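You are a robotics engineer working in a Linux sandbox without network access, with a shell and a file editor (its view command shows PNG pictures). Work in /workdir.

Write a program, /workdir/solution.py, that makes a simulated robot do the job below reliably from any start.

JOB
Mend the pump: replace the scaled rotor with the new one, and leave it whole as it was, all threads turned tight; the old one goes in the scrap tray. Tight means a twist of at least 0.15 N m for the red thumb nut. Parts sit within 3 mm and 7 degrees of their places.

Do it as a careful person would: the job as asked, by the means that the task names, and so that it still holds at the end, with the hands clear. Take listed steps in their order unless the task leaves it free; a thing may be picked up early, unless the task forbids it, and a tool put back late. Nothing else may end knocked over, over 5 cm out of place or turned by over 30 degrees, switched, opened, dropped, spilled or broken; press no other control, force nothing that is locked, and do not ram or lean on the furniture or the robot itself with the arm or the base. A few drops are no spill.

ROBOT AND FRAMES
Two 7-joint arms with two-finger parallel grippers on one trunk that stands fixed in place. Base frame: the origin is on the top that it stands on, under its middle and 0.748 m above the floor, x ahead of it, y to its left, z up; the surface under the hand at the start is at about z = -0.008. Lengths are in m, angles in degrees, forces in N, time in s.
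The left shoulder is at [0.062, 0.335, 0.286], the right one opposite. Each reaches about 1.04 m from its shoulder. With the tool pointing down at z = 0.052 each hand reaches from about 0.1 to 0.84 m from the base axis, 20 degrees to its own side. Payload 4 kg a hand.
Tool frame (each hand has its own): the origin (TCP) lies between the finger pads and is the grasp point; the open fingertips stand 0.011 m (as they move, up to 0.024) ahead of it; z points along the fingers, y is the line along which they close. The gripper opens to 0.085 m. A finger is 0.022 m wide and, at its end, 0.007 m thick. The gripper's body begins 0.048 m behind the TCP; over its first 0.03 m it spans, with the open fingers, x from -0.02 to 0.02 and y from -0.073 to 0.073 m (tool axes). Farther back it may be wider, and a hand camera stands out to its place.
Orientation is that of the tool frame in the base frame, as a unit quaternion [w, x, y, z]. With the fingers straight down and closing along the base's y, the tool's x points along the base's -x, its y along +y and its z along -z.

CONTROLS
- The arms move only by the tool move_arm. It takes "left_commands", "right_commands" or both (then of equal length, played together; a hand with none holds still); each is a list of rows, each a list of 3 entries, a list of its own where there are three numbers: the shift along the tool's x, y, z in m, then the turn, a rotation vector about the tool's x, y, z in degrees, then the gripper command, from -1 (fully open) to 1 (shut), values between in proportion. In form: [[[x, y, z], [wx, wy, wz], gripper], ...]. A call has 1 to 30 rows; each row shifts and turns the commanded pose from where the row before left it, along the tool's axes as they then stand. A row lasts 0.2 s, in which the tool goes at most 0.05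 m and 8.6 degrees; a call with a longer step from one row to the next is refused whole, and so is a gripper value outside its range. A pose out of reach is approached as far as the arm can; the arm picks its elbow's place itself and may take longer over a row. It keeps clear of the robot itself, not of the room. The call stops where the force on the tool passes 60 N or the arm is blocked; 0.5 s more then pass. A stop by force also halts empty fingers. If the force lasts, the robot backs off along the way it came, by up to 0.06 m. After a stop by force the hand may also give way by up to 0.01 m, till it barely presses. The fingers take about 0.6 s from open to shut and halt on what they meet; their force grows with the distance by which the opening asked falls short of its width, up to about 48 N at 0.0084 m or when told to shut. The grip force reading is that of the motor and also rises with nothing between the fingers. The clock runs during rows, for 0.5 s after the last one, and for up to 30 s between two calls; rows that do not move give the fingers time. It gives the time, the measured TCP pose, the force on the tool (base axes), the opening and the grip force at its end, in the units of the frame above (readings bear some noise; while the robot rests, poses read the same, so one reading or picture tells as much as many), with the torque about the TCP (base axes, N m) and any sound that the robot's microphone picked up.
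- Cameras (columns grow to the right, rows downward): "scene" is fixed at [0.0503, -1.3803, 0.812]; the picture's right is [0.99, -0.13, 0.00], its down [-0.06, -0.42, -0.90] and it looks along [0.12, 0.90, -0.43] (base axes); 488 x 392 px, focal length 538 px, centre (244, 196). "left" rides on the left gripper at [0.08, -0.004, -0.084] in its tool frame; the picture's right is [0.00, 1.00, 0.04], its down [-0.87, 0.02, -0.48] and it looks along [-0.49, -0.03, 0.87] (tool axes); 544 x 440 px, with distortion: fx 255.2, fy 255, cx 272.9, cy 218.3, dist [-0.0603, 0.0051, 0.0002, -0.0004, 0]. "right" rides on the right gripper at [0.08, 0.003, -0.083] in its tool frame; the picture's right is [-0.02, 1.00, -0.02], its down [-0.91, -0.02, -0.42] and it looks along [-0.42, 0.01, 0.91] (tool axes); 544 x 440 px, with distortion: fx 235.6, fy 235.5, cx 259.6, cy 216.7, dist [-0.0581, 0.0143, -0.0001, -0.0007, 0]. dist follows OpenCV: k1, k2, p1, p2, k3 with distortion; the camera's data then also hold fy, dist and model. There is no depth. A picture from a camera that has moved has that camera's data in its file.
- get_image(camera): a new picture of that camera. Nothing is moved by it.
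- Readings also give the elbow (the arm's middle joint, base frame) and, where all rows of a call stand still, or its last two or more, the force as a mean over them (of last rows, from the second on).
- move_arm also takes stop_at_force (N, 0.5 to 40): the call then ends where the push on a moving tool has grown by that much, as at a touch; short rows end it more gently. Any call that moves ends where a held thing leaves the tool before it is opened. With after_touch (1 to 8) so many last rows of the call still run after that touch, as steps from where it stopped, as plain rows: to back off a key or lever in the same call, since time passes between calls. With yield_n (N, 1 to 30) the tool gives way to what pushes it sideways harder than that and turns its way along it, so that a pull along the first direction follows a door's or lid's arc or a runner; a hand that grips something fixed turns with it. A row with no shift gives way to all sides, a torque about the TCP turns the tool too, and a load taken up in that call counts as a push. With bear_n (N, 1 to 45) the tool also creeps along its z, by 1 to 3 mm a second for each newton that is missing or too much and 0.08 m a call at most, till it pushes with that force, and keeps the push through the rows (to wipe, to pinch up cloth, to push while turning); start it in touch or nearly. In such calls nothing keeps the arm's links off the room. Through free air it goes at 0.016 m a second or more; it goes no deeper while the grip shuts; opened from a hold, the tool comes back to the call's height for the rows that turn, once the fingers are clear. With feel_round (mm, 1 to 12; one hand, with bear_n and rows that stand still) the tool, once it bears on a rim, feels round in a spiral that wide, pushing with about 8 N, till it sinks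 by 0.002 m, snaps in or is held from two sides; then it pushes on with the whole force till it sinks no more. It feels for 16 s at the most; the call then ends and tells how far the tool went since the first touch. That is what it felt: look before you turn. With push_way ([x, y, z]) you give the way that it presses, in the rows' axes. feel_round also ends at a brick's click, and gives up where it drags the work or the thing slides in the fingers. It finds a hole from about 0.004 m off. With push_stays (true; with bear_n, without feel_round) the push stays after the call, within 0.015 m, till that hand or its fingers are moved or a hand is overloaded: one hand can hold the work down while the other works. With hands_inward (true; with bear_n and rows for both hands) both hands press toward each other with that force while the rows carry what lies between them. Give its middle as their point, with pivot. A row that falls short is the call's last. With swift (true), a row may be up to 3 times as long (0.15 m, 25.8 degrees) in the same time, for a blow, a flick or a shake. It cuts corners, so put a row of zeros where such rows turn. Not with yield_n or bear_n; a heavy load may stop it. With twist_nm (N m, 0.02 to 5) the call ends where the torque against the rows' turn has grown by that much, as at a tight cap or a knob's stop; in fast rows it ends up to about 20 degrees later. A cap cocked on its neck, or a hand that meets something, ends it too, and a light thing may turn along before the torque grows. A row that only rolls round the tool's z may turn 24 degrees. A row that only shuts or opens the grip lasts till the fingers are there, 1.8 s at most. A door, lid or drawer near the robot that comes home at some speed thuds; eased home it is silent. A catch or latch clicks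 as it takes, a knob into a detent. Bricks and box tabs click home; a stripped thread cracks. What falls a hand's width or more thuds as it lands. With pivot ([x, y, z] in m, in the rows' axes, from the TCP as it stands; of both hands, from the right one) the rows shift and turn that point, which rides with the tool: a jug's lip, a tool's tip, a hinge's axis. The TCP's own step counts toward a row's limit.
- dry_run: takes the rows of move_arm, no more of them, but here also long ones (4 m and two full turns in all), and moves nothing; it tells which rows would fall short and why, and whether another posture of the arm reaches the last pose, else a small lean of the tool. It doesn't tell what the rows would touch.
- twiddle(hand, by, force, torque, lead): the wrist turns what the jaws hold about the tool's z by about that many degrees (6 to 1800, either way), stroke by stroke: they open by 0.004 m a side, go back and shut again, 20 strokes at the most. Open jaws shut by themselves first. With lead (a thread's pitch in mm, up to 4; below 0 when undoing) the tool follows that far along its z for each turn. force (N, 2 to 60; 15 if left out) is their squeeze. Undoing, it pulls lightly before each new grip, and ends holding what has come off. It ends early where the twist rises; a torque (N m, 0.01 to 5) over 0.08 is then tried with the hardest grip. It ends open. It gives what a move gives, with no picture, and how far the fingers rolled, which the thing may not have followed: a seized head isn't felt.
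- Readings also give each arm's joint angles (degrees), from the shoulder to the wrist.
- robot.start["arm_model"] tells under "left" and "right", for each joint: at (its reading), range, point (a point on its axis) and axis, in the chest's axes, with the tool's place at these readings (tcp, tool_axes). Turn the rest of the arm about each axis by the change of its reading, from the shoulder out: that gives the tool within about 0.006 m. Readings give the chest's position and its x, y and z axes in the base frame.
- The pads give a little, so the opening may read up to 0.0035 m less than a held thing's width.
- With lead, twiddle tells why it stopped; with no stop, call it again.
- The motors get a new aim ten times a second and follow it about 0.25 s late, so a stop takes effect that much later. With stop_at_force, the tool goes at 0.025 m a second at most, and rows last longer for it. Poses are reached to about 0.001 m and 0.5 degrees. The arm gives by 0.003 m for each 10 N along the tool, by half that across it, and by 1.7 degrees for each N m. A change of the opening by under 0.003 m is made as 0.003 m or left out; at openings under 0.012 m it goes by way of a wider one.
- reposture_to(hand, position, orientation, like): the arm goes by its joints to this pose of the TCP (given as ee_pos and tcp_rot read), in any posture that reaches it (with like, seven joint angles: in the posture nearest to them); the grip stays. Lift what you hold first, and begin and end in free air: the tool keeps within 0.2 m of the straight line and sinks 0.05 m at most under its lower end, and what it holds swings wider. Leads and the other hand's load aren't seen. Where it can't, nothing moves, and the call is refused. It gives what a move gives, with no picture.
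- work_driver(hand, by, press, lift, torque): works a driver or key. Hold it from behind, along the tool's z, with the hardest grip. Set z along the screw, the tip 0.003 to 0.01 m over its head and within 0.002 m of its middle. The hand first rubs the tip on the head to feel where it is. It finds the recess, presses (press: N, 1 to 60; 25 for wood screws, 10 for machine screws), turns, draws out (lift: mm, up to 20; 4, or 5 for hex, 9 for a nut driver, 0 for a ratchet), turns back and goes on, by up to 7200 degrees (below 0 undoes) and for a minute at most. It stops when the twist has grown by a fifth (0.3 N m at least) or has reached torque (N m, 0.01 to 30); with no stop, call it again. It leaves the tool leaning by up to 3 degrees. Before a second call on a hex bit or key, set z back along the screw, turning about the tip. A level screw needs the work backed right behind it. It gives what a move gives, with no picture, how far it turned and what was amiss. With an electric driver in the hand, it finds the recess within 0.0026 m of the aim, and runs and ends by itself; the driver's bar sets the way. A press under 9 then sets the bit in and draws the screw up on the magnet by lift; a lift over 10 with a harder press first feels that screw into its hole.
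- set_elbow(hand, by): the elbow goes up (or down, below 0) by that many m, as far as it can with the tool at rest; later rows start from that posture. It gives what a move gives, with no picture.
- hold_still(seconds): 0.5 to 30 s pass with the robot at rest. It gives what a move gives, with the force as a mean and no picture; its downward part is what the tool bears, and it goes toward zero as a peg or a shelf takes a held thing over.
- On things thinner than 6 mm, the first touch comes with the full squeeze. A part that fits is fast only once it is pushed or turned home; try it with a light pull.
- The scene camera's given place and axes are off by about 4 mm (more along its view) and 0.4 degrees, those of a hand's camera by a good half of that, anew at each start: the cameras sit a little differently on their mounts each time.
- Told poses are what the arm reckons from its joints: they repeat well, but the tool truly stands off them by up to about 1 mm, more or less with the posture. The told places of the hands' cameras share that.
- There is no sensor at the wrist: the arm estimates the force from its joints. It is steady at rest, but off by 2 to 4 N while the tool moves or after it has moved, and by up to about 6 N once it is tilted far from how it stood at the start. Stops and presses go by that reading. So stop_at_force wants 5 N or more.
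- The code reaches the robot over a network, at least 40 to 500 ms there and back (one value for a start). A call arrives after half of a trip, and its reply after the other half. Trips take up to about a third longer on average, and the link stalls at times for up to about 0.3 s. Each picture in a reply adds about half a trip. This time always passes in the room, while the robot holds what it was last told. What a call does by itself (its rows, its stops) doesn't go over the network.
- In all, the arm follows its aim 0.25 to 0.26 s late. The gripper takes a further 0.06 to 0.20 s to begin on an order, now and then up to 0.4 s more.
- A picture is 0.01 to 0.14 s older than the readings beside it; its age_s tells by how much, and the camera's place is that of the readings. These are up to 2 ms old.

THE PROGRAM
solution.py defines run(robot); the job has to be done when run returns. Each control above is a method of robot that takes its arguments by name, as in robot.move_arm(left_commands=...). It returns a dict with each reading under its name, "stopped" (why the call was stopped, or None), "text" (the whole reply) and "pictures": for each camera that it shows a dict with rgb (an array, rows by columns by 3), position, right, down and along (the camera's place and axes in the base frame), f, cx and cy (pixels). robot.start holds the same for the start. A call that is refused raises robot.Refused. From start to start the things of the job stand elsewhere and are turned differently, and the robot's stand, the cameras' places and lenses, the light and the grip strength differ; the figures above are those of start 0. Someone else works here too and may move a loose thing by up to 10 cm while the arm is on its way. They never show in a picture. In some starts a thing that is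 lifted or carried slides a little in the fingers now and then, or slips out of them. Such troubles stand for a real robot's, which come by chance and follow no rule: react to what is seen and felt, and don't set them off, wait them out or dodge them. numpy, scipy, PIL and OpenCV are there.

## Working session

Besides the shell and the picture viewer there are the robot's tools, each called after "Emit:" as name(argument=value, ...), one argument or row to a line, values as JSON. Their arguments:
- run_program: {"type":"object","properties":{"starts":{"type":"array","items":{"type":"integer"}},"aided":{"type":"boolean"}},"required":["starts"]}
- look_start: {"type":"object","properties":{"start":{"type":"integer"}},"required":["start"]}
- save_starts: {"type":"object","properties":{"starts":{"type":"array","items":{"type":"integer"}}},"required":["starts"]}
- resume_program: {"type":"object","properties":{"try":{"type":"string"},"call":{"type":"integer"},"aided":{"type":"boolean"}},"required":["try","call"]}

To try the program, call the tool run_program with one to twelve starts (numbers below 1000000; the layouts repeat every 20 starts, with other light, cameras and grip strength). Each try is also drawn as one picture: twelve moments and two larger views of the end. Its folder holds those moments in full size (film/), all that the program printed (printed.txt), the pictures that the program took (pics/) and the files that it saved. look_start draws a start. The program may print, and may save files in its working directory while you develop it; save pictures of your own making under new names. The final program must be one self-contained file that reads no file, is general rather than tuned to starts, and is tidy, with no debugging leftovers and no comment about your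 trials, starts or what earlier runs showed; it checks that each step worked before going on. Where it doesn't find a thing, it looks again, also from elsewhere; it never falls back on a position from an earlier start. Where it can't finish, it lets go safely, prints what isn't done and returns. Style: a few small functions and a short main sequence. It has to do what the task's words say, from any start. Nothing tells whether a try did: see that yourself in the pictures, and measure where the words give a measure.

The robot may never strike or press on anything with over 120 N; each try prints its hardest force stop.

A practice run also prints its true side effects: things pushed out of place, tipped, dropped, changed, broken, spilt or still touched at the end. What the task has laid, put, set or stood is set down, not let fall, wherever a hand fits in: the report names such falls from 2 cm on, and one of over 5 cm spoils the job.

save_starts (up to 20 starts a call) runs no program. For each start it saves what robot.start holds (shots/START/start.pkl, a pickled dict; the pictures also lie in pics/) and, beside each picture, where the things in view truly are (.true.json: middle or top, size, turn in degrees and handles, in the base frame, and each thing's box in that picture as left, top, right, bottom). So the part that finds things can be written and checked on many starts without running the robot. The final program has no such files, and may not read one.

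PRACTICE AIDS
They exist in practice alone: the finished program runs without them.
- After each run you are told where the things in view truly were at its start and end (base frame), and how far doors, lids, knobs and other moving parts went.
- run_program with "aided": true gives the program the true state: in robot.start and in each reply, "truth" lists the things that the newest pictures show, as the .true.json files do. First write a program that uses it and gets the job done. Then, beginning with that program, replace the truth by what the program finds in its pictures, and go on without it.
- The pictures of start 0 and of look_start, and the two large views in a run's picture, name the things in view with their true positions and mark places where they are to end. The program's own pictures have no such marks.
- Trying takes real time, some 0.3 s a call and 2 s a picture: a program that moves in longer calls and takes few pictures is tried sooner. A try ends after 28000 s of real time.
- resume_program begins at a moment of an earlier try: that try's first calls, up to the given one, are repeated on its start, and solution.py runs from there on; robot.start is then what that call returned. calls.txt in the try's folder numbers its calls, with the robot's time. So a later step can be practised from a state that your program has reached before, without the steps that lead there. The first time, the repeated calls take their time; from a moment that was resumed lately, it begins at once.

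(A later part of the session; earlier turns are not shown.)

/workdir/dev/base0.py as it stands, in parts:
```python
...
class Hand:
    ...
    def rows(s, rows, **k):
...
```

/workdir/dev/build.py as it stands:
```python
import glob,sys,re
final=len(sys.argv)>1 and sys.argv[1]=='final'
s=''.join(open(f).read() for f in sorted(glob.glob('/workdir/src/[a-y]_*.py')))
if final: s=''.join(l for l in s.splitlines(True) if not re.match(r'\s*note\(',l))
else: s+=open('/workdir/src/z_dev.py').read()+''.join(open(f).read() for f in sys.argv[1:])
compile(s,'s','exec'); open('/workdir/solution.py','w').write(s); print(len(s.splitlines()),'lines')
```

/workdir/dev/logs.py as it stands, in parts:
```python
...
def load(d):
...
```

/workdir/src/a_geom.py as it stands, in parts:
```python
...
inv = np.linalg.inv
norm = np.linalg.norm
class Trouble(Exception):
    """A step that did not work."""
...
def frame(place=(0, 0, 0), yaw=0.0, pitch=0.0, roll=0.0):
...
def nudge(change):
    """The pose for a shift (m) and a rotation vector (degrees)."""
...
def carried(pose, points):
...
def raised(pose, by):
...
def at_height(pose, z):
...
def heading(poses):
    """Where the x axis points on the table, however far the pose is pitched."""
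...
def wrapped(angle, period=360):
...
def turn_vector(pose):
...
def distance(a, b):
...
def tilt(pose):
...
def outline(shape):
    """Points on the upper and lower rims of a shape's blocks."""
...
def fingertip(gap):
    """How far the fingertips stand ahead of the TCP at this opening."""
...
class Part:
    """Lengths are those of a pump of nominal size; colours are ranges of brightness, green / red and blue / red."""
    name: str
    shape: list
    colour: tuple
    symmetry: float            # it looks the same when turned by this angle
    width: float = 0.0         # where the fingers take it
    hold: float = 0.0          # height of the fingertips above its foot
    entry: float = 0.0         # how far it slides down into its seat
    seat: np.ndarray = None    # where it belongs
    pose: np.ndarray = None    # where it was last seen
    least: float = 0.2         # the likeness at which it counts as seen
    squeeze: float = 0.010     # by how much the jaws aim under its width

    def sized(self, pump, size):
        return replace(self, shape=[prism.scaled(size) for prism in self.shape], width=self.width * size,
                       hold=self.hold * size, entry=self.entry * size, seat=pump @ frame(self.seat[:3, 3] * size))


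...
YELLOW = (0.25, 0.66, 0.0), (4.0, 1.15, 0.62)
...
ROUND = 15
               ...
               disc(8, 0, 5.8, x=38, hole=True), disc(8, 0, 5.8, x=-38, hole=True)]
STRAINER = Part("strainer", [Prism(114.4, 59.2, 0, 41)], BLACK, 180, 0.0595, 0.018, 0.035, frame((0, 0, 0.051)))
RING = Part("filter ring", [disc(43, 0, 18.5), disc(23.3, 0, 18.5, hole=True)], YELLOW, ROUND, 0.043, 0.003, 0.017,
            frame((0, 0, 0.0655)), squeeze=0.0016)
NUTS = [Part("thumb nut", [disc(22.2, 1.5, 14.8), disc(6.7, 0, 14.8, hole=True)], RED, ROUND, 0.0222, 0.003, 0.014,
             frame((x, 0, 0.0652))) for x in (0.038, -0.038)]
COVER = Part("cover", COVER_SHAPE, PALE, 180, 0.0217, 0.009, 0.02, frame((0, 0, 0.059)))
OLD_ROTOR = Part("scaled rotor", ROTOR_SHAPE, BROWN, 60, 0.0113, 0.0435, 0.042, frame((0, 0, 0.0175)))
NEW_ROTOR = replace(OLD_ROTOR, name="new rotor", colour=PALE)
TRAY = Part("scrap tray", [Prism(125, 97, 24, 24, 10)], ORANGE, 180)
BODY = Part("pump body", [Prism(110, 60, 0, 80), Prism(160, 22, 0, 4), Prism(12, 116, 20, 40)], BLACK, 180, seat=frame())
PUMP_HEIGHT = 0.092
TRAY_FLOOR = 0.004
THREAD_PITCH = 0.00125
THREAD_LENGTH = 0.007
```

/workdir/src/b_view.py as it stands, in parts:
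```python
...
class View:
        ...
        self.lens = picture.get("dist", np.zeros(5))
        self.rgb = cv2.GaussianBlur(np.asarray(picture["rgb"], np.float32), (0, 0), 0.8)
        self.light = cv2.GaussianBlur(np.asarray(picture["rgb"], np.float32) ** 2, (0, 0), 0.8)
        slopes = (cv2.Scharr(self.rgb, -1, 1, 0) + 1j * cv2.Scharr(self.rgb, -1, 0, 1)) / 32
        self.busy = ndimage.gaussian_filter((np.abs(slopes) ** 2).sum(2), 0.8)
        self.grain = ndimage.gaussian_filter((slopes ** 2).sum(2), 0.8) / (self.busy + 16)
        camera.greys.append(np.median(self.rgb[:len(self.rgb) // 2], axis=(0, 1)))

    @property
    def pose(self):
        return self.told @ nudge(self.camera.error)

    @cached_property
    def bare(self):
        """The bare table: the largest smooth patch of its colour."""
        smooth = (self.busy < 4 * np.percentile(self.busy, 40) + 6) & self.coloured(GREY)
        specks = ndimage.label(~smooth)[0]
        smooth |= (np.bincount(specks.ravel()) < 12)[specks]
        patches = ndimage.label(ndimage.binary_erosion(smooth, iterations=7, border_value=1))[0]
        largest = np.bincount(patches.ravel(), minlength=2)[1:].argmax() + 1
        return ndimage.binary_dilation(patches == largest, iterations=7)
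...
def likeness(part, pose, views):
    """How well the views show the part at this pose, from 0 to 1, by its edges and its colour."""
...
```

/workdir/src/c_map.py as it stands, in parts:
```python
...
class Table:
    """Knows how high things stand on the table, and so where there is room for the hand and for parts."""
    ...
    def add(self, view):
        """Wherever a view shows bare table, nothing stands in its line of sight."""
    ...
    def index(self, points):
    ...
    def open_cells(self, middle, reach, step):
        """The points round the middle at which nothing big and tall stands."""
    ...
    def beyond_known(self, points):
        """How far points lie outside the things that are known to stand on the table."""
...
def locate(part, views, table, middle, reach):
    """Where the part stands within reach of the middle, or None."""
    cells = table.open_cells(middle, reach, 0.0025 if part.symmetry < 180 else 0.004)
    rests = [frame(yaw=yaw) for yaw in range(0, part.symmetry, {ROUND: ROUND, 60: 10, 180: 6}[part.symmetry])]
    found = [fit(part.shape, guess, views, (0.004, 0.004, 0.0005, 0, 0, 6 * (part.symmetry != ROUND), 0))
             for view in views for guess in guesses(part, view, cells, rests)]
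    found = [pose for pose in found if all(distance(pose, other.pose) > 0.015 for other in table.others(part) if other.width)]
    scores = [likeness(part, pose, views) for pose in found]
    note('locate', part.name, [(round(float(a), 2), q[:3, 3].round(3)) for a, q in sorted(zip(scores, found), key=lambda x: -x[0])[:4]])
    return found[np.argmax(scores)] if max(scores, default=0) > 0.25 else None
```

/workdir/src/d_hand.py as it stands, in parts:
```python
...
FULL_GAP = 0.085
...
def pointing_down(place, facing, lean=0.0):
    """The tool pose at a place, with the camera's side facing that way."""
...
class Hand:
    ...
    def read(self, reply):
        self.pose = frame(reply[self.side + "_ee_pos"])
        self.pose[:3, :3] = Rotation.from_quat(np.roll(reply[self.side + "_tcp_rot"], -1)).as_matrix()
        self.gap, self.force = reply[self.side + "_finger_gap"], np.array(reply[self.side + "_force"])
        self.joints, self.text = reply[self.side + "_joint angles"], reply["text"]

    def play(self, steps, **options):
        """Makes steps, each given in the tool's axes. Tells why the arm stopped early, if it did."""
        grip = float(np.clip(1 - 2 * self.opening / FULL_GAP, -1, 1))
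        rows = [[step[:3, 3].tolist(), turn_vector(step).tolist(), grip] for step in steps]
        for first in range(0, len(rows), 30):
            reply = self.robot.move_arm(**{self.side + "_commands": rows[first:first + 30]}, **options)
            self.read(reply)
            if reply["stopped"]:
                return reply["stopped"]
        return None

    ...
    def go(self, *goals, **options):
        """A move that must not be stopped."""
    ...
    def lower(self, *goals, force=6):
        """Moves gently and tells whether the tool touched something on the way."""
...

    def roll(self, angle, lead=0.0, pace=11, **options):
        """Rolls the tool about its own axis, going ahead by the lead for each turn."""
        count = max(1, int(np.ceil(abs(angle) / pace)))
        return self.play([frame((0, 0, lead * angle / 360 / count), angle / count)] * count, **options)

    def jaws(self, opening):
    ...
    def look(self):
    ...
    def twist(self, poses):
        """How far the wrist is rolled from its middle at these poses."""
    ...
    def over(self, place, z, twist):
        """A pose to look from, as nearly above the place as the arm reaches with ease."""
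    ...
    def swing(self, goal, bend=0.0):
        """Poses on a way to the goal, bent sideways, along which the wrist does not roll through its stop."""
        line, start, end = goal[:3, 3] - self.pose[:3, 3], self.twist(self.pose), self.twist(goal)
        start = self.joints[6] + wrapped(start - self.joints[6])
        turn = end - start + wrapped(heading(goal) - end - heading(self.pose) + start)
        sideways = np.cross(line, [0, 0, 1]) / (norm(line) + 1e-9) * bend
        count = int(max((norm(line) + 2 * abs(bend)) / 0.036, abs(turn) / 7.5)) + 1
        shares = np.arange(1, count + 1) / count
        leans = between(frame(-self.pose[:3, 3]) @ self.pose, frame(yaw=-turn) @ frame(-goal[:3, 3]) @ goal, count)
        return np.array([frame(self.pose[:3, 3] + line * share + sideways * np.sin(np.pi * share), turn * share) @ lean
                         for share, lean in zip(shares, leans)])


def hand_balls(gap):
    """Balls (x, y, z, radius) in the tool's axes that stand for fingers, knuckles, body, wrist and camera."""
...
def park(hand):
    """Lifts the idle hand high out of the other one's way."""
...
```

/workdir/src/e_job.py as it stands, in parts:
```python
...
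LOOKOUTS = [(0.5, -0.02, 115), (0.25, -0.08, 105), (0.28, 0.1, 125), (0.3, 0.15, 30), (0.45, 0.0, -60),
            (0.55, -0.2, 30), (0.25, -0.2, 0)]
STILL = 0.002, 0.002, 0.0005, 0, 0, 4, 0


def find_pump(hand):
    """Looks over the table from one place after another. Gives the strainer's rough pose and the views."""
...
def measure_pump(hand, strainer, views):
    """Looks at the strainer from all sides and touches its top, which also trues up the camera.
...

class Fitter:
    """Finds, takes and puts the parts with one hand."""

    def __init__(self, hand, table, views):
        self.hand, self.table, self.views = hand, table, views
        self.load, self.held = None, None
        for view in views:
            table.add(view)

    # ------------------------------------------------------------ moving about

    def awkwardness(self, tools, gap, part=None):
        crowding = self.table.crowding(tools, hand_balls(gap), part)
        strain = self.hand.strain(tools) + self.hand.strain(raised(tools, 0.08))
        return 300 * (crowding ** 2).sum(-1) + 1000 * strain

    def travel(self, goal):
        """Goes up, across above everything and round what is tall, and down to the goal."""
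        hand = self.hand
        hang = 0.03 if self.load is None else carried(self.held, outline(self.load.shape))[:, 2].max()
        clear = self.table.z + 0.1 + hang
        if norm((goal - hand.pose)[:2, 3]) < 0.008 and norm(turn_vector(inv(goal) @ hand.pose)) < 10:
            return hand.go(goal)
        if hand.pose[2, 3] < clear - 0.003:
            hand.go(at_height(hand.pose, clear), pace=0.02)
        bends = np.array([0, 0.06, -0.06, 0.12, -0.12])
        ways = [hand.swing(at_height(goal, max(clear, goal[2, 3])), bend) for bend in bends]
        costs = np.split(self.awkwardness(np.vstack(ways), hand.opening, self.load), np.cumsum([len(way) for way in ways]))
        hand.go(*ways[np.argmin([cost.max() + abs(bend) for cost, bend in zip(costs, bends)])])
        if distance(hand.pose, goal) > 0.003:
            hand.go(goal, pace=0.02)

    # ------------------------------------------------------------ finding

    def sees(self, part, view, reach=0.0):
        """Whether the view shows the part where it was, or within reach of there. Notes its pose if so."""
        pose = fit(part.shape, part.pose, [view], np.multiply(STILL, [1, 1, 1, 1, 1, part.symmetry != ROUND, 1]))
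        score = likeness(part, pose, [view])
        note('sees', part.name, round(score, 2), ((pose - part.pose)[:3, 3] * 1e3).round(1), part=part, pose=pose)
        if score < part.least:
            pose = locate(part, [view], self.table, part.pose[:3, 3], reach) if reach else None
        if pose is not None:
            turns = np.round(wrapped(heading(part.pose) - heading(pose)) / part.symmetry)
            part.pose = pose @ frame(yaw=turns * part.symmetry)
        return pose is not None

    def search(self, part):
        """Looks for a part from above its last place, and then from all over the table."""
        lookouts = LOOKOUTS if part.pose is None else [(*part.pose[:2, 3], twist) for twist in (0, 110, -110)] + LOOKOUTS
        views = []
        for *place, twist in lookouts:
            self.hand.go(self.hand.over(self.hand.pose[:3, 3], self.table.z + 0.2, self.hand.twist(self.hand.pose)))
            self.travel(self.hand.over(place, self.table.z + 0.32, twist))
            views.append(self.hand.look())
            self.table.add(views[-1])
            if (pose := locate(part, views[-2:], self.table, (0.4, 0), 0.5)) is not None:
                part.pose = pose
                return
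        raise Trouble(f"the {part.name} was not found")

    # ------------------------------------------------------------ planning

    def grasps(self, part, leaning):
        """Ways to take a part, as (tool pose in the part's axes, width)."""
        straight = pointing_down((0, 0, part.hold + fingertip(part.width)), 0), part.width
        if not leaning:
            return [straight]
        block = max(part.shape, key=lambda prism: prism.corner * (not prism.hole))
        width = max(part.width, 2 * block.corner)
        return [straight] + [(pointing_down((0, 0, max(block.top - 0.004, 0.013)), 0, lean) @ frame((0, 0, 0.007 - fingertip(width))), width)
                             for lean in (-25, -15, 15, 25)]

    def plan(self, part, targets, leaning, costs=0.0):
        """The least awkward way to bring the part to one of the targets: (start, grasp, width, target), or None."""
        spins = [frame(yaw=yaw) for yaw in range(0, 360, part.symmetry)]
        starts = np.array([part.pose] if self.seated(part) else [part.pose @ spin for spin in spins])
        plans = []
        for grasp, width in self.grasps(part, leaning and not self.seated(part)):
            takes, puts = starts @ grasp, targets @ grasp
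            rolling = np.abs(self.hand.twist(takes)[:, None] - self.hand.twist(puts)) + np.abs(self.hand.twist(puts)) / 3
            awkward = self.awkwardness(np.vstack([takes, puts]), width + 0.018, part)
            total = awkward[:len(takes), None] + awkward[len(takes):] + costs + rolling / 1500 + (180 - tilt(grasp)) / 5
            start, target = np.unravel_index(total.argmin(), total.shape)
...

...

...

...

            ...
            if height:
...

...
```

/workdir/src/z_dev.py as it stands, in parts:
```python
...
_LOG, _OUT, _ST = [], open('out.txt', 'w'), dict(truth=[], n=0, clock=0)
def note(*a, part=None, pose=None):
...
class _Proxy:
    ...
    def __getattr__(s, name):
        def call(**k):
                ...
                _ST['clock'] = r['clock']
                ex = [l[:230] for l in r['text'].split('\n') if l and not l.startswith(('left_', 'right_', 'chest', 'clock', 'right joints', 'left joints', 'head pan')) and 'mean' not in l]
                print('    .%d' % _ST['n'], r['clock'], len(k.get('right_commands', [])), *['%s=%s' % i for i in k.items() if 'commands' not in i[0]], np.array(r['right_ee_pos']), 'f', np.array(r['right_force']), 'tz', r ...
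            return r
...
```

```bash
cd /workdir
python - <<'E'
import re
def sub(f,a,b,n=1):
    s=open(f).read(); assert s.count(a)>=1,(f,a); open(f,'w').write(s.replace(a,b) if n==0 else s.replace(a,b,n))
f='src/d_hand.py'
sub(f,'''        self.gap, self.force = reply[self.side + "_finger_gap"], np.array(reply[self.side + "_force"])
        self.joints, self.text = reply[self.side + "_joint angles"], reply["text"]
''','''        self.push, self.torque = reply[self.side + "_force"][2], reply[self.side + "_torque"][2]
        self.gap, self.wrist = reply[self.side + "_finger_gap"], reply[self.side + "_joint angles"][6]
        self.text = reply["text"]
''')
sub(f,'''        rows = [[step[:3, 3].tolist(), turn_vector(step).tolist(), grip] for step in steps]
''','''        rows, owed = [], np.zeros(3)
        for step in steps:
            shift = (owed + step[:3, 3]).round(4)    # the robot takes whole tenths of a millimetre
            owed = (owed + step[:3, 3] - shift) @ step[:3, :3]
            rows.append([shift.tolist(), turn_vector(step).tolist(), grip])
''')
sub(f,'self.joints[6] + wrapped(start - self.joints[6])','self.wrist + wrapped(start - self.wrist)')
sub(f,'''    def roll(self, angle, lead=0.0, pace=11, **options):''','''    def roll(self, angle, lead=0.0, pace=11, rest=0, **options):''')
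sub(f,'''angle / count)] * count, **options)''','''angle / count)] * count + [frame()] * rest, **options)''')
f='src/a_geom.py'
sub(f,'''    least: float = 0.2         # the likeness at which it counts as seen
''','''    least: float = 0.45        # the likeness at which it counts as found
    fixing: str = ""           # what holds it in its seat
''')
sub(f,'''0.018, 0.035, frame((0, 0, 0.051)))''','''0.018, 0.035, frame((0, 0, 0.051)),
                fixing="snap")''')
sub(f,'''frame((x, 0, 0.0652)))''','''frame((x, 0, 0.0652)), fixing="thread")''')
sub(f,'''frame((0, 0, 0.0175)))''','''frame((0, 0, 0.0175)), least=0.26)''')
sub(f,'PUMP_HEIGHT = 0.092\n','')
sub('src/c_map.py','default=0) > 0.25','default=0) > part.least')
f='src/z_dev.py'
sub(f,"""                ex = [l[:230]""","""                if 'right_commands' in k:
                    M = frame(r['right_ee_pos']); M[:3, :3] = Rotation.from_quat(np.roll(r['right_tcp_rot'], -1)).as_matrix()
                    if r['stopped'] or 'cmd' not in _ST or 'feel_round' in k: _ST['cmd'] = M
                    else:
                        for row in k['right_commands']: _ST['cmd'] = _ST['cmd'] @ nudge(np.r_[row[0], row[1]])
                    _ST['lag'] = ((M - _ST['cmd'])[:3, 3] * 1e3).round(1)
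                ex = [l[:230]""")
sub(f,"np.array(r['right_ee_pos']), 'f'","np.array(r['right_ee_pos']), 'lag', _ST.get('lag'), 'f'")
E
python - <<'E'
s=open('/workdir/src/e_job.py').read()
head=s[:s.index('class Fitter:')]
new='''class Fitter:
    """Finds, takes and puts the parts with one hand."""

    def __init__(self, hand, table, pump, tray):
        self.hand, self.table, self.pump, self.tray = hand, table, pump, tray
        self.load, self.held = None, None

    # ------------------------------------------------------------ moving about

    def awkwardness(self, tools, gap, part=None):
        crowding = self.table.crowding(tools, hand_balls(gap), part)
        strain = self.hand.strain(tools) + self.hand.strain(raised(tools, 0.08))
        return 300 * (crowding ** 2).sum(-1) + 1000 * strain

    def rise(self, height):
        if self.hand.pose[2, 3] < self.table.z + height - 0.003:
            self.hand.go(at_height(self.hand.pose, self.table.z + height), pace=0.02)

    def travel(self, goal):
        """Goes up, across above everything and round what is tall, and down to the goal."""
        hand = self.hand
        if norm((goal - hand.pose)[:2, 3]) > 0.008 or norm(turn_vector(inv(goal) @ hand.pose)) > 10:
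            clear = 0.1 + (0.03 if self.load is None else carried(self.held, outline(self.load.shape))[:, 2].max())
            self.rise(clear)
            bends = np.array([0, 0.06, -0.06, 0.12, -0.12])
            ways = [hand.swing(at_height(goal, max(self.table.z + clear, goal[2, 3])), bend) for bend in bends]
            costs = np.split(self.awkwardness(np.vstack(ways), hand.opening, self.load), np.cumsum([len(way) for way in ways]))
            hand.go(*ways[np.argmin([cost.max() + abs(bend) for cost, bend in zip(costs, bends)])])
        hand.go(goal, pace=0.02)

    # ------------------------------------------------------------ finding

    def sees(self, part, view, reach=0.0):
        """Whether the view shows the part where it was, or within reach of there. Notes its pose if so."""
        pose = fit(part.shape, part.pose, [view], (0.002, 0.002, 0, 0, 0, 4 * (part.symmetry != ROUND), 0))
        score = likeness(part, pose, [view])
        note('sees', part.name, round(score, 2), ((pose - part.pose)[:3, 3] * 1e3).round(1), part=part, pose=pose)
        if score < part.least * (0.5 if self.seated(part) else 0.8):
            pose = locate(part, [view], self.table, part.pose[:3, 3], reach) if reach else None
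        if pose is not None:
            turns = np.round(wrapped(heading(part.pose) - heading(pose)) / part.symmetry)
            part.pose = pose @ frame(yaw=turns * part.symmetry)
        return pose is not None

    def search(self, part):
        """Looks for a part from above its last place, and then from all over the table."""
        lookouts = LOOKOUTS if part.pose is None else [(*part.pose[:2, 3], twist) for twist in (0, 110, -110)] + LOOKOUTS
        views = []
        for *place, twist in lookouts:
            self.hand.go(self.hand.over(self.hand.pose[:3, 3], self.table.z + 0.32, self.hand.twist(self.hand.pose)))
            self.travel(self.hand.over(place, self.table.z + 0.32, twist))
            views.append(self.hand.look())
            self.table.add(views[-1])
            if (pose := locate(part, views[-2:], self.table, (0.4, 0), 0.5)) is not None:
                part.pose = pose
                return
        raise Trouble(f"the {part.name} was not found")

    def seated(self, part):
        return part.seat is not None and norm((part.pose - part.seat)[:2, 3]) < 0.004 and distance(part.pose, part.seat) < 0.011

    # ------------------------------------------------------------ planning

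    def grasps(self, part, leaning):
        """Ways to take a part, as (tool pose in the part's axes, width)."""
        straight = pointing_down((0, 0, part.hold + fingertip(part.width)), 0), part.width
        if not leaning:
            return [straight]
        block = max(part.shape, key=lambda prism: prism.corner * (not prism.hole))
        width = max(part.width, 2 * block.corner)
        return [straight] + [(pointing_down((0, 0, max(block.top - 0.004, 0.013)), 0, lean) @ frame((0, 0, 0.007 - fingertip(width))), width)
                             for lean in (-25, -15, 15, 25)]

    def plan(self, part, targets, leaning, costs=0.0):
        """The least awkward way to bring the part to one of the targets: (grasp, width, target), or None."""
        spins = part.spins[:1] if self.seated(part) else part.spins
        plans = []
        for grasp, width in self.grasps(part, leaning and not self.seated(part)):
            takes, puts = part.pose @ spins @ grasp, targets @ grasp
            rolling = np.abs(self.hand.twist(takes)[:, None] - self.hand.twist(puts)) + np.abs(self.hand.twist(puts)) / 3
            awkward = self.awkwardness(np.vstack([takes, puts]), width + 0.018, part)
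            total = awkward[:len(takes), None] + awkward[len(takes):] + costs + rolling / 1500 + (180 - tilt(grasp)) / 5
            take, put = np.unravel_index(total.argmin(), total.shape)
            if self.hand.strain(np.array([takes[take], puts[put]])).max() < 0.003:
                plans.append((total.min(), spins[take] @ grasp, width, targets[put] @ inv(spins[take])))
        note('plan', part.name, [(round(float(p[0]), 2), round(tilt(p[1]))) for p in plans])
        return min(plans, key=lambda plan: plan[0])[1:] if plans else None

    def plan_aside(self, part):
        """A way to bring the part to a free place on the table, near the pump."""
        places = self.table.open_cells(self.pump[:3, 3], 0.3, 0.015)
        turns = [frame(yaw=heading(self.pump) + turn) for turn in (0, -45, 45, -90, 90)]
        targets = np.array([frame(place) @ turn for place in places for turn in turns])
        balls = np.insert(outline(part.shape)[::6] * [1, 1, 0], 3, 0.01, axis=1)
        offside = (np.abs(norm((places - self.hand.shoulder)[:, :2], axis=1) - 0.48) - 0.13).clip(0)
        costs = norm(places - self.pump[:3, 3], axis=1) + 2 * self.table.beyond_known(places) + 4 * offside
        crowding = self.table.crowding(targets, np.vstack([balls, [0, 0, 0, 0.02]]), part).max(1)
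        return self.plan(part, targets, True, np.repeat(costs, len(turns)) + 1500 * crowding ** 2)

    # ------------------------------------------------------------ taking and putting

    def reach_for(self, part, grasp, width):
        """Brings the open fingers round the part, watching all the way that it stays where it was."""
        hand, planned = self.hand, part.pose
        hand.opening = min(FULL_GAP, width + 0.018)
        for height, reach in ((0.075, 0.16), (0.028, 0.16), (0, 0)):
            goal = raised(part.pose @ grasp, height)
            if height:
                self.travel(goal)
            elif hand.lower(raised(goal, 0.02), goal, force=8):
                raise Trouble(f"the fingers met something beside the {part.name}")
            if not self.sees(part, hand.look(), reach) or distance(part.pose, planned) > 0.008:
                raise Trouble(f"the {part.name} is not where it was")

    def grip(self, part, width):
        self.hand.jaws(max(0.0, width - part.squeeze))
        if abs(self.hand.gap - width) > 0.004:
            self.hand.jaws(width + 0.018)
            raise Trouble(f"the fingers missed the {part.name}")
        self.load, self.held = part, inv(self.hand.pose) @ part.pose

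    def see_hold(self, slack, slides=(0,)):
        """Notes how the load lies in the fingers, and tells how well it was seen."""
        view, part = self.hand.look(), self.load
        slack = np.multiply(slack, [1, 1, 1, 1, 1, part.symmetry != ROUND, 1])
        poses = [fit(part.shape, raised(self.hand.pose @ self.held, -slide), [view], slack, (6, 4, 2, 1.5)) for slide in slides]
        scores = [likeness(part, pose, [view]) - 0.05 * (slide != 0) for pose, slide in zip(poses, slides)]
        part.pose = poses[np.argmax(scores)]
        note('hold', part.name, np.round(scores, 2), ((inv(self.hand.pose) @ part.pose - self.held)[:3, 3] * 1e3).round(1), round(tilt(part.pose), 1), part=part, pose=part.pose)
        self.held = inv(self.hand.pose) @ part.pose
        return max(scores)

    def take(self, part, grasp, width):
        seated = self.seated(part)
        self.reach_for(part, grasp, width)
        self.grip(part, width)
        self.see_hold((0.001, 0.001, 0, 0, 0, 2, 0))
        if seated and part.fixing == "thread":
            part.seat = at_height(part.pose, part.seat[2, 3])
            unscrew(self.hand, part)
        self.hand.go(raised(self.hand.pose, part.entry if seated else 0.012), pace=0.005)

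    def put(self, target, entry=0.0):
        """Lowers the load till it bears at the target, feeling for the way in if need be, and lets go."""
        hand, part = self.hand, self.load
        self.travel(raised(target @ inv(self.held), entry + 0.018))
        if self.see_hold((0.0007, 0.0005, 0.003, 0, 1, 1, 0), (0, 0.005, -0.005, 0.01)) < 0.12:
            raise Trouble(f"the {part.name} is not in the fingers as it was")
        goal = target @ inv(self.held)
        touched = hand.lower(raised(goal, entry + 0.006)) or hand.lower(raised(goal, entry + 0.002), raised(goal, -0.008))
        note('put', part.name, touched, ((hand.pose - goal)[:3, 3] * 1e3).round(1))
        if entry and hand.pose[2, 3] - goal[2, 3] > 0.004:
            hand.play([frame()] * 5, bear_n=8, feel_round=3)
            touched = hand.lower(raised(hand.pose, 0.004), at_height(hand.pose, goal[2, 3] - 0.008))
            note('FELT', part.name, touched, ((hand.pose - goal)[:3, 3] * 1e3).round(1))
        if not touched or hand.pose[2, 3] - goal[2, 3] > 0.004:
            raise Trouble(f"the {part.name} did not come to rest in its place")
        part.pose = at_height(frame(carried(hand.pose, self.held[:3, 3]), heading(target)), target[2, 3])
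        self.let_go()
        if not self.sees(part, hand.look()):
            raise Trouble(f"the {part.name} did not stay in its place")

    def let_go(self):
        self.load = None
        self.hand.jaws(self.hand.gap + 0.016)
        self.hand.go(raised(self.hand.pose, 0.05), pace=0.015)

    def carry(self, part, plan, entry=0.0):
        if plan is None:
            raise Trouble(f"the arm cannot reach with the {part.name}")
        grasp, width, target = plan
        self.take(part, grasp, width)
        self.put(target, entry)

    def persist(self, step, part):
        """Tries a step again where it fails, after freeing the hand and finding the part anew."""
        for tries_left in range(5, -1, -1):
            try:
                return step(part)
            except Trouble as trouble:
                note('TROUBLE', trouble)
                if not tries_left:
                    raise
                if self.load is not None and self.hand.gap > self.hand.opening + 0.001:
                    self.put(self.plan_aside(part)[2])
                self.load = None
                self.rise(0.15)
                self.hand.jaws(FULL_GAP)
                if not self.sees(part, self.hand.look(), 0.25):
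                    self.search(part)

    # ------------------------------------------------------------ the steps

    def set_aside(self, part):
        self.carry(part, self.plan_aside(part))

    def bring(self, part, targets, entry=0.0, costs=0.0):
        """Brings the part to one of the targets, by way of a nearer place if one grip will not do."""
        if self.plan(part, targets, not entry, costs) is None:
            self.set_aside(part)
        self.carry(part, self.plan(part, targets, not entry, costs), entry)

    def scrap(self, part):
        tray = self.tray
        self.travel(self.hand.over(tray.pose[:3, 3], self.table.z + 0.2, 0))
        if not self.sees(tray, self.hand.look(), 0.16):
            self.search(tray)
        self.bring(part, np.array([tray.pose @ frame((0, 0, TRAY_FLOOR), yaw) for yaw in range(0, 360, 15)]))

    def put_in(self, part):
        if not self.seated(part):
            seat = raised(part.seat, THREAD_LENGTH * (part.fixing == "thread"))
            self.bring(part, seat @ part.spins, part.entry, 20 * (1 - np.eye(len(part.spins))))
        if part.fixing == "thread":
            self.tighten(part)
        if part.fixing == "snap":
            self.press_home(part)

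    def tighten(self, nut):
        axis = frame(nut.pose[:3, 3], heading(self.hand.pose))
        self.travel(axis @ self.grasps(nut, False)[0][0])
        screw_tight(self.hand, nut)
        self.hand.go(raised(self.hand.pose, 0.05), pace=0.015)
        nut.pose = nut.seat
        if not self.sees(nut, self.hand.look()) or distance(nut.pose, nut.seat) > 0.002:
            raise Trouble("a thumb nut is not down on the cover")

    def press_home(self, part):
        """Presses on the part's top, harder and harder, until it snaps on."""
        hand = self.hand
        hand.opening = 0.02
        home = part.seat @ pointing_down((0, 0, part.shape[0].top + fingertip(hand.opening)), 0)
        self.travel(raised(home, 0.015))
        hand.lower(raised(home, -0.01))
        for _ in range(16):
            if "snap" in hand.text or hand.push > 50:
                break
            hand.play([frame((0, 0, 0.003)), frame(), frame()])
        snapped = "snap" in hand.text or hand.pose[2, 3] < home[2, 3] + 0.0003
        note('pressed', snapped, hand.push, ((hand.pose - home)[:3, 3] * 1e3).round(1))
        hand.go(raised(hand.pose, 0.08), pace=0.015)
        if not snapped:
            raise Trouble(f"the {part.name} did not snap on")


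# ---------------------------------------------------------------- threads

STROKE = 220
TIGHT = 0.18


def wind_back(hand, nut, way):
    """Rolls the open hand back for a new stroke that way (1 tightens) and grips the nut again."""
    hand.roll(hand.wrist - way * STROKE / 2)
    hand.jaws(nut.width - nut.squeeze)


def loosen_grip(hand, nut):
    """Opens the fingers just clear of the nut, and tells what twist they put on it until then."""
    gripping = hand.torque
    hand.jaws(nut.width + 0.0065)
    return gripping - hand.torque


def unscrew(hand, nut):
    """Turns the nut back until a light pull lifts it."""
    for _ in range(16):
        loosen_grip(hand, nut)
        wind_back(hand, nut, -1)
        hand.roll(-STROKE, THREAD_PITCH)
        before = hand.pose[2, 3]
        hand.play([frame((0, 0, -0.003)), frame()])
        if hand.pose[2, 3] - before > 0.0018:
            return
        hand.play([frame((0, 0, 0.003))])
    raise Trouble("a thumb nut did not come off")


def screw_tight(hand, nut):
    """Turns the nut down until it has borne enough twist three times. Only a reading at rest can be trusted."""
    twists = []
    loosen_grip(hand, nut)
    while sum(twist > TIGHT for twist in twists[-6:]) < 3:
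        if len(twists) == 36:
            raise Trouble("a thumb nut did not get tight")
        wind_back(hand, nut, 1)
        hand.roll(STROKE, THREAD_PITCH, twist_nm=0.3)
        hand.roll(8, pace=2, rest=2)
        twists.append(loosen_grip(hand, nut))
    note('twists', np.round(twists, 2))


def run(robot):
    hand, idle = Hand(robot, "right"), Hand(robot, "left")
    park(idle)
    rough, views = find_pump(hand)
    pump, size = measure_pump(hand, rough, views)
    body, old, new, *outer = [part.sized(pump, size) for part in (BODY, OLD_ROTOR, NEW_ROTOR, STRAINER, RING, *NUTS, COVER)]
    tray = replace(TRAY)
    for part in body, old, *outer:
        part.pose = part.seat
    table = Table(pump[2, 3], [(0, 0), hand.shoulder[:2], idle.shoulder[:2]], [body, tray, old, new, *outer])
    for view in views:
        table.add(view)
    fitter = Fitter(hand, table, pump, tray)
    for part in tray, new:
        part.pose = locate(part, views, table, (0.4, 0), 0.5)
        if part.pose is None:
            fitter.search(part)
    for part in outer:
        fitter.persist(fitter.set_aside, part)
    fitter.persist(fitter.scrap, old)
    for part in new, *outer[::-1]:
        if part.colour is YELLOW:
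            part.seat = frame(np.r_[outer[-1].pose[:2, 3], part.seat[2, 3]], heading(pump))
        fitter.persist(fitter.put_in, part)
    hand.go(raised(hand.pose, 0.1))
    note('DONE', hand.look() and '')
'''
open('/workdir/src/e_job.py','w').write(head.replace('STILL = 0.002, 0.002, 0.0005, 0, 0, 4, 0\n','')+new)
f='/workdir/src/a_geom.py'; s=open(f).read()
s=s.replace('''    def sized(self, pump, size):''','''    @property
    def spins(self):
        return np.array([frame(yaw=yaw) for yaw in range(0, 360, self.symmetry)])

    def sized(self, pump, size):''')
open(f,'w').write(s)
E
python dev/build.py
```

```text
991 lines
```

Emit:
run_program(
  starts=[0,1,2,3,4,5,6,7,8,9],
  aided=true,
)

```text
start 0: the program ran to its end; ended at 1149 s after 588 calls; force stops 0; side effects: none; picture: runs/015_start0/film.png
truly, at the start (base frame, m): new rotor middle [0.306, 0.306, 0.018], turned -29.0 degrees; pump strainer middle [0.224, 0.139, 0.064], turned -93.0 degrees; scrap tray top [0.301, -0.157, -0.004], turned -106.0 degrees; pump leaflet middle [0.56, 0.195, 0.117], turned -73.0 degrees; rotor stand middle [0.233, 0.368, 0.003], turned -37.0 degrees; scrap tray middle [0.301, -0.157, 0.004], turned -106.0 degrees
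truly, at the end (base frame, m): new rotor middle [0.224, 0.139, 0.035], turned 27.0 degrees; pump cover middle [0.224, 0.14, 0.063], turned -94.0 degrees; filter ring middle [0.249, -0.013, 0.001], turned -97.0 degrees; red thumb nut middle [0.226, 0.177, 0.065], turned -84.0 degrees; red thumb nut middle [0.222, 0.101, 0.065], turned -10.0 degrees; pump strainer middle [0.043, 0.155, 0.012], turned -48.0 degrees; scaled rotor middle [0.298, -0.159, 0.022], turned -135.0 degrees; scrap tray top [0.301, -0.157, -0.004], turned -106.0 degrees; rotor stand middle [0.233, 0.368, 0.003], turned -37.0 degrees; scrap tray middle [0.301, -0.157, 0.004], turned -106.0 degrees; pump leaflet middle [0.56, 0.195, 0.117], turned -73.0 degrees
CRASH Trouble('the filter ring is not in the fingers as it was')

start 1: the program ran to its end; ended at 628 s after 342 calls; force stops 0; side effects: the hand isn't clear of pump rotor; picture: runs/015_start1/film.png
truly, at the start (base frame, m): new rotor middle [0.418, -0.077, 0.021], turned -25.0 degrees; pump cover middle [0.5, 0.039, 0.064], turned 5.0 degrees; pump strainer middle [0.5, 0.039, 0.065], turned 5.0 degrees; scrap tray top [0.756, -0.063, 0.0], turned 43.0 degrees; pump leaflet middle [0.539, 0.401, 0.126], turned -8.0 degrees; rotor stand middle [0.265, 0.002, 0.007], turned -141.0 degrees; scrap tray middle [0.756, -0.063, 0.008], turned 43.0 degrees
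truly, at the end (base frame, m): new rotor middle [0.418, -0.077, 0.021], turned -25.0 degrees; pump cover middle [0.305, 0.144, 0.007], turned 50.0 degrees; red thumb nut middle [0.351, -0.02, 0.003], turned -110.0 degrees; pump strainer middle [0.561, -0.096, 0.016], turned 5.0 degrees; scaled rotor middle [0.756, -0.063, 0.025], turned -22.0 degrees; scrap tray top [0.756, -0.063, 0.0], turned 43.0 degrees; rotor stand middle [0.265, 0.002, 0.007], turned -141.0 degrees; scrap tray middle [0.756, -0.063, 0.008], turned 43.0 degrees
CRASH Trouble('the new rotor is not where it was')

start 2: the program ran to its end; ended at 616 s after 330 calls; force stops 0; side effects: the hand isn't clear of pump rotor; picture: runs/015_start2/film.png
truly, at the start (base frame, m): new rotor middle [0.277, 0.37, 0.019], turned 5.0 degrees; pump strainer middle [0.329, 0.065, 0.063], turned -93.0 degrees; scrap tray top [0.326, -0.281, -0.002], turned -96.0 degrees; pump leaflet middle [0.571, -0.055, 0.119], turned -104.0 degrees; scrap tray middle [0.326, -0.281, 0.006], turned -96.0 degrees; rotor stand middle [0.286, 0.289, 0.005], turned -160.0 degrees; black stand middle [0.481, -0.412, 0.005], turned -152.0 degrees
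truly, at the end (base frame, m): new rotor middle [0.165, 0.005, 0.019], turned 14.0 degrees; pump cover middle [0.104, 0.125, 0.005], turned -93.0 degrees; filter ring middle [0.239, -0.01, 0.003], turned -137.0 degrees; red thumb nut middle [0.314, -0.07, 0.001], turned 51.0 degrees; red thumb nut middle [0.284, 0.17, 0.001], turned -161.0 degrees; pump strainer middle [0.194, 0.125, 0.014], turned -93.0 degrees; scrap tray top [0.326, -0.281, -0.002], turned -96.0 degrees; rotor stand middle [0.286, 0.289, 0.005], turned -160.0 degrees; scrap tray middle [0.326, -0.281, 0.006], turned -96.0 degrees; pump leaflet middle [0.571, -0.055, 0.119], turned -104.0 degrees
CRASH Trouble('the new rotor is not where it was')

start 3: the program ran to its end; ended at 1119 s after 547 calls; force stops 0; side effects: none; picture: runs/015_start3/film.png
truly, at the start (base frame, m): new rotor middle [0.243, 0.091, 0.019], turned -77.0 degrees; pump cover middle [0.552, -0.001, 0.063], turned 7.0 degrees; filter ring middle [0.552, -0.001, 0.067], turned 7.0 degrees; pump strainer middle [0.552, -0.001, 0.064], turned 7.0 degrees; scrap tray top [0.711, -0.015, -0.003], turned 24.0 degrees; pump leaflet middle [0.625, 0.261, 0.13], turned 17.0 degrees; rotor stand middle [0.347, -0.082, 0.004], turned -39.0 degrees
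truly, at the end (base frame, m): new rotor middle [0.553, 0.0, 0.036], turned -113.0 degrees; pump cover middle [0.553, -0.001, 0.063], turned 6.0 degrees; filter ring middle [0.417, 0.028, 0.002], turned 9.0 degrees; red thumb nut middle [0.515, -0.005, 0.065], turned -67.0 degrees; red thumb nut middle [0.59, 0.004, 0.065], turned -20.0 degrees; pump strainer middle [0.463, -0.137, 0.013], turned 7.0 degrees; scaled rotor middle [0.71, -0.012, 0.023], turned -51.0 degrees; scrap tray top [0.711, -0.015, -0.003], turned 24.0 degrees; scrap tray middle [0.711, -0.015, 0.005], turned 24.0 degrees; rotor stand middle [0.347, -0.082, 0.004], turned -39.0 degrees; pump leaflet middle [0.625, 0.261, 0.13], turned 17.0 degrees
CRASH Trouble('the filter ring is not in the fingers as it was')

start 4: the program ran to its end; ended at 582 s after 305 calls; force stops 0; side effects: none; picture: runs/015_start4/film.png
truly, at the start (base frame, m): new rotor middle [0.149, 0.258, 0.018], turned 117.0 degrees; pump strainer middle [0.305, 0.108, 0.06], turned -86.0 degrees; scrap tray top [0.294, -0.214, -0.002], turned -129.0 degrees; pump leaflet middle [0.634, -0.027, 0.12], turned -70.0 degrees; scrap tray middle [0.294, -0.214, 0.006], turned -129.0 degrees; rotor stand middle [0.197, 0.311, 0.004], turned -139.0 degrees
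truly, at the end (base frame, m): new rotor middle [0.149, 0.258, 0.018], turned 117.0 degrees; pump cover middle [0.051, 0.14, 0.005], turned -41.0 degrees; filter ring middle [0.201, 0.154, 0.003], turned -41.0 degrees; red thumb nut middle [0.29, -0.028, 0.001], turned -81.0 degrees; pump strainer middle [0.2, 0.004, 0.013], turned -86.0 degrees; scaled rotor middle [0.295, -0.214, 0.022], turned -129.0 degrees; scrap tray top [0.294, -0.214, -0.002], turned -129.0 degrees; rotor stand middle [0.197, 0.311, 0.004], turned -139.0 degrees
CRASH Trouble('the fingers missed the new rotor')

start 5: the program ran to its end; ended at 1019 s after 546 calls; force stops 0; side effects: none; picture: runs/015_start5/film.png
truly, at the start (base frame, m): new rotor middle [0.174, 0.18, 0.026], turned 92.0 degrees; pump strainer middle [0.25, 0.065, 0.074], turned -90.0 degrees; scrap tray top [0.118, -0.16, 0.002], turned -97.0 degrees; pump leaflet middle [0.483, -0.007, 0.14], turned -87.0 degrees; scrap tray middle [0.118, -0.16, 0.011], turned -97.0 degrees; black stand middle [0.428, -0.372, 0.01], turned -162.0 degrees
truly, at the end (base frame, m): pump strainer middle [0.25, 0.065, 0.074], turned -90.0 degrees; scaled rotor middle [0.124, -0.163, 0.03], turned -142.0 degrees; scrap tray top [0.118, -0.16, 0.002], turned -97.0 degrees; pump leaflet middle [0.483, -0.007, 0.14], turned -87.0 degrees; rotor stand middle [0.16, 0.287, 0.01], turned 146.0 degrees; scrap tray middle [0.118, -0.16, 0.011], turned -97.0 degrees

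start 6: the program ran to its end; ended at 530 s after 304 calls; force stops 0; side effects: the hand isn't clear of pump rotor; picture: runs/015_start6/film.png
truly, at the start (base frame, m): new rotor middle [0.186, 0.145, 0.018], turned -2.0 degrees; pump strainer middle [0.268, 0.146, 0.062], turned -92.0 degrees; scrap tray top [0.192, -0.118, -0.003], turned -86.0 degrees; pump leaflet middle [0.498, 0.196, 0.121], turned -80.0 degrees; scrap tray middle [0.192, -0.118, 0.005], turned -86.0 degrees; rotor stand middle [0.256, 0.371, 0.003], turned 160.0 degrees; black stand middle [0.411, -0.275, 0.003], turned 118.0 degrees
truly, at the end (base frame, m): new rotor middle [0.186, 0.145, 0.018], turned -2.0 degrees; pump cover middle [0.012, 0.146, 0.004], turned -91.0 degrees; filter ring middle [0.088, 0.161, 0.002], turned -46.0 degrees; red thumb nut middle [0.253, 0.011, 0.0], turned -3.0 degrees; red thumb nut middle [0.207, 0.251, 0.0], turned 63.0 degrees; pump strainer middle [0.148, 0.057, 0.012], turned -46.0 degrees; scaled rotor middle [0.193, -0.118, 0.022], turned -101.0 degrees; scrap tray top [0.192, -0.118, -0.003], turned -86.0 degrees; rotor stand middle [0.256, 0.371, 0.003], turned 160.0 degrees; scrap tray middle [0.192, -0.118, 0.005], turned -86.0 degrees; pump leaflet middle [0.498, 0.196, 0.121], turned -80.0 degrees
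CRASH Trouble('the new rotor is not where it was')

start 7: the program ran to its end; ended at 548 s after 292 calls; force stops 0; side effects: pump rotor worn was dropped, not set down; picture: runs/015_start7/film.png
truly, at the start (base frame, m): new rotor middle [0.2, 0.254, 0.025], turned -171.0 degrees; pump strainer middle [0.304, 0.086, 0.073], turned -95.0 degrees; scrap tray top [0.21, -0.265, 0.002], turned -119.0 degrees; pump leaflet middle [0.554, 0.085, 0.13], turned -80.0 degrees; rotor stand middle [0.31, 0.259, 0.009], turned -172.0 degrees; scrap tray middle [0.21, -0.265, 0.01], turned -119.0 degrees
truly, at the end (base frame, m): new rotor middle [0.2, 0.254, 0.025], turned -167.0 degrees; pump cover middle [0.379, -0.08, 0.01], turned -95.0 degrees; filter ring middle [0.229, -0.033, 0.007], turned -95.0 degrees; red thumb nut middle [0.235, 0.182, 0.005], turned -156.0 degrees; red thumb nut middle [0.303, -0.065, 0.005], turned -174.0 degrees; pump strainer middle [0.154, 0.087, 0.019], turned -51.0 degrees; scaled rotor middle [0.187, 0.222, 0.014], turned -51.0 degrees; scrap tray top [0.21, -0.265, 0.002], turned -119.0 degrees; scrap tray middle [0.21, -0.265, 0.01], turned -119.0 degrees; pump leaflet middle [0.554, 0.085, 0.13], turned -80.0 degrees
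CRASH Trouble('the scaled rotor was not found')

start 8: the program ran to its end; ended at 750 s after 368 calls; force stops 0; side effects: none; picture: runs/015_start8/film.png
truly, at the start (base frame, m): new rotor middle [0.18, 0.152, 0.015], turned -9.0 degrees; pump strainer middle [0.276, 0.112, 0.058], turned -85.0 degrees; scrap tray top [0.207, -0.235, -0.006], turned -116.0 degrees; pump leaflet middle [0.671, 0.104, 0.118], turned -80.0 degrees; rotor stand middle [0.198, 0.329, 0.0], turned 164.0 degrees; black stand middle [0.529, -0.239, 0.0], turned 145.0 degrees; scrap tray middle [0.207, -0.235, 0.002], turned -116.0 degrees
truly, at the end (base frame, m): new rotor middle [0.219, 0.134, 0.005], turned 22.0 degrees; pump cover middle [0.337, -0.084, 0.001], turned -130.0 degrees; filter ring middle [0.126, 0.083, -0.001], turned -85.0 degrees; red thumb nut middle [0.08, 0.143, -0.003], turned 72.0 degrees; red thumb nut middle [0.292, -0.023, -0.003], turned -64.0 degrees; pump strainer middle [0.202, -0.022, 0.01], turned -85.0 degrees; scaled rotor middle [0.207, -0.236, 0.019], turned -11.0 degrees; scrap tray top [0.207, -0.235, -0.006], turned -116.0 degrees; scrap tray middle [0.207, -0.235, 0.002], turned -116.0 degrees; black stand middle [0.529, -0.239, 0.0], turned 145.0 degrees
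CRASH Trouble('the new rotor was not found')

start 9: the program ran to its end; ended at 113 s after 59 calls; force stops 0; side effects: pump filter is still touched; picture: runs/015_start9/film.png
truly, at the start (base frame, m): new rotor middle [0.329, 0.073, 0.022], turned 34.0 degrees; pump strainer middle [0.243, 0.189, 0.069], turned -85.0 degrees; scrap tray top [0.302, -0.119, -0.001], turned -114.0 degrees; pump leaflet middle [0.593, 0.079, 0.12], turned -64.0 degrees; scrap tray middle [0.302, -0.119, 0.007], turned -114.0 degrees; black stand middle [0.524, -0.144, 0.007], turned 177.0 degrees; rotor stand middle [0.16, 0.43, 0.007], turned -159.0 degrees
truly, at the end (base frame, m): new rotor middle [0.329, 0.073, 0.022], turned 34.0 degrees; filter ring middle [0.243, 0.008, 0.022], turned -174.0 degrees; pump strainer middle [0.154, 0.054, 0.017], turned -85.0 degrees; scrap tray top [0.302, -0.119, -0.001], turned -114.0 degrees; scrap tray middle [0.302, -0.119, 0.007], turned -114.0 degrees; black stand middle [0.524, -0.144, 0.007], turned 177.0 degrees; pump leaflet middle [0.593, 0.079, 0.12], turned -64.0 degrees; rotor stand middle [0.16, 0.43, 0.007], turned -159.0 degrees
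CRASH Trouble('the filter ring is not in the fingers as it was')
```

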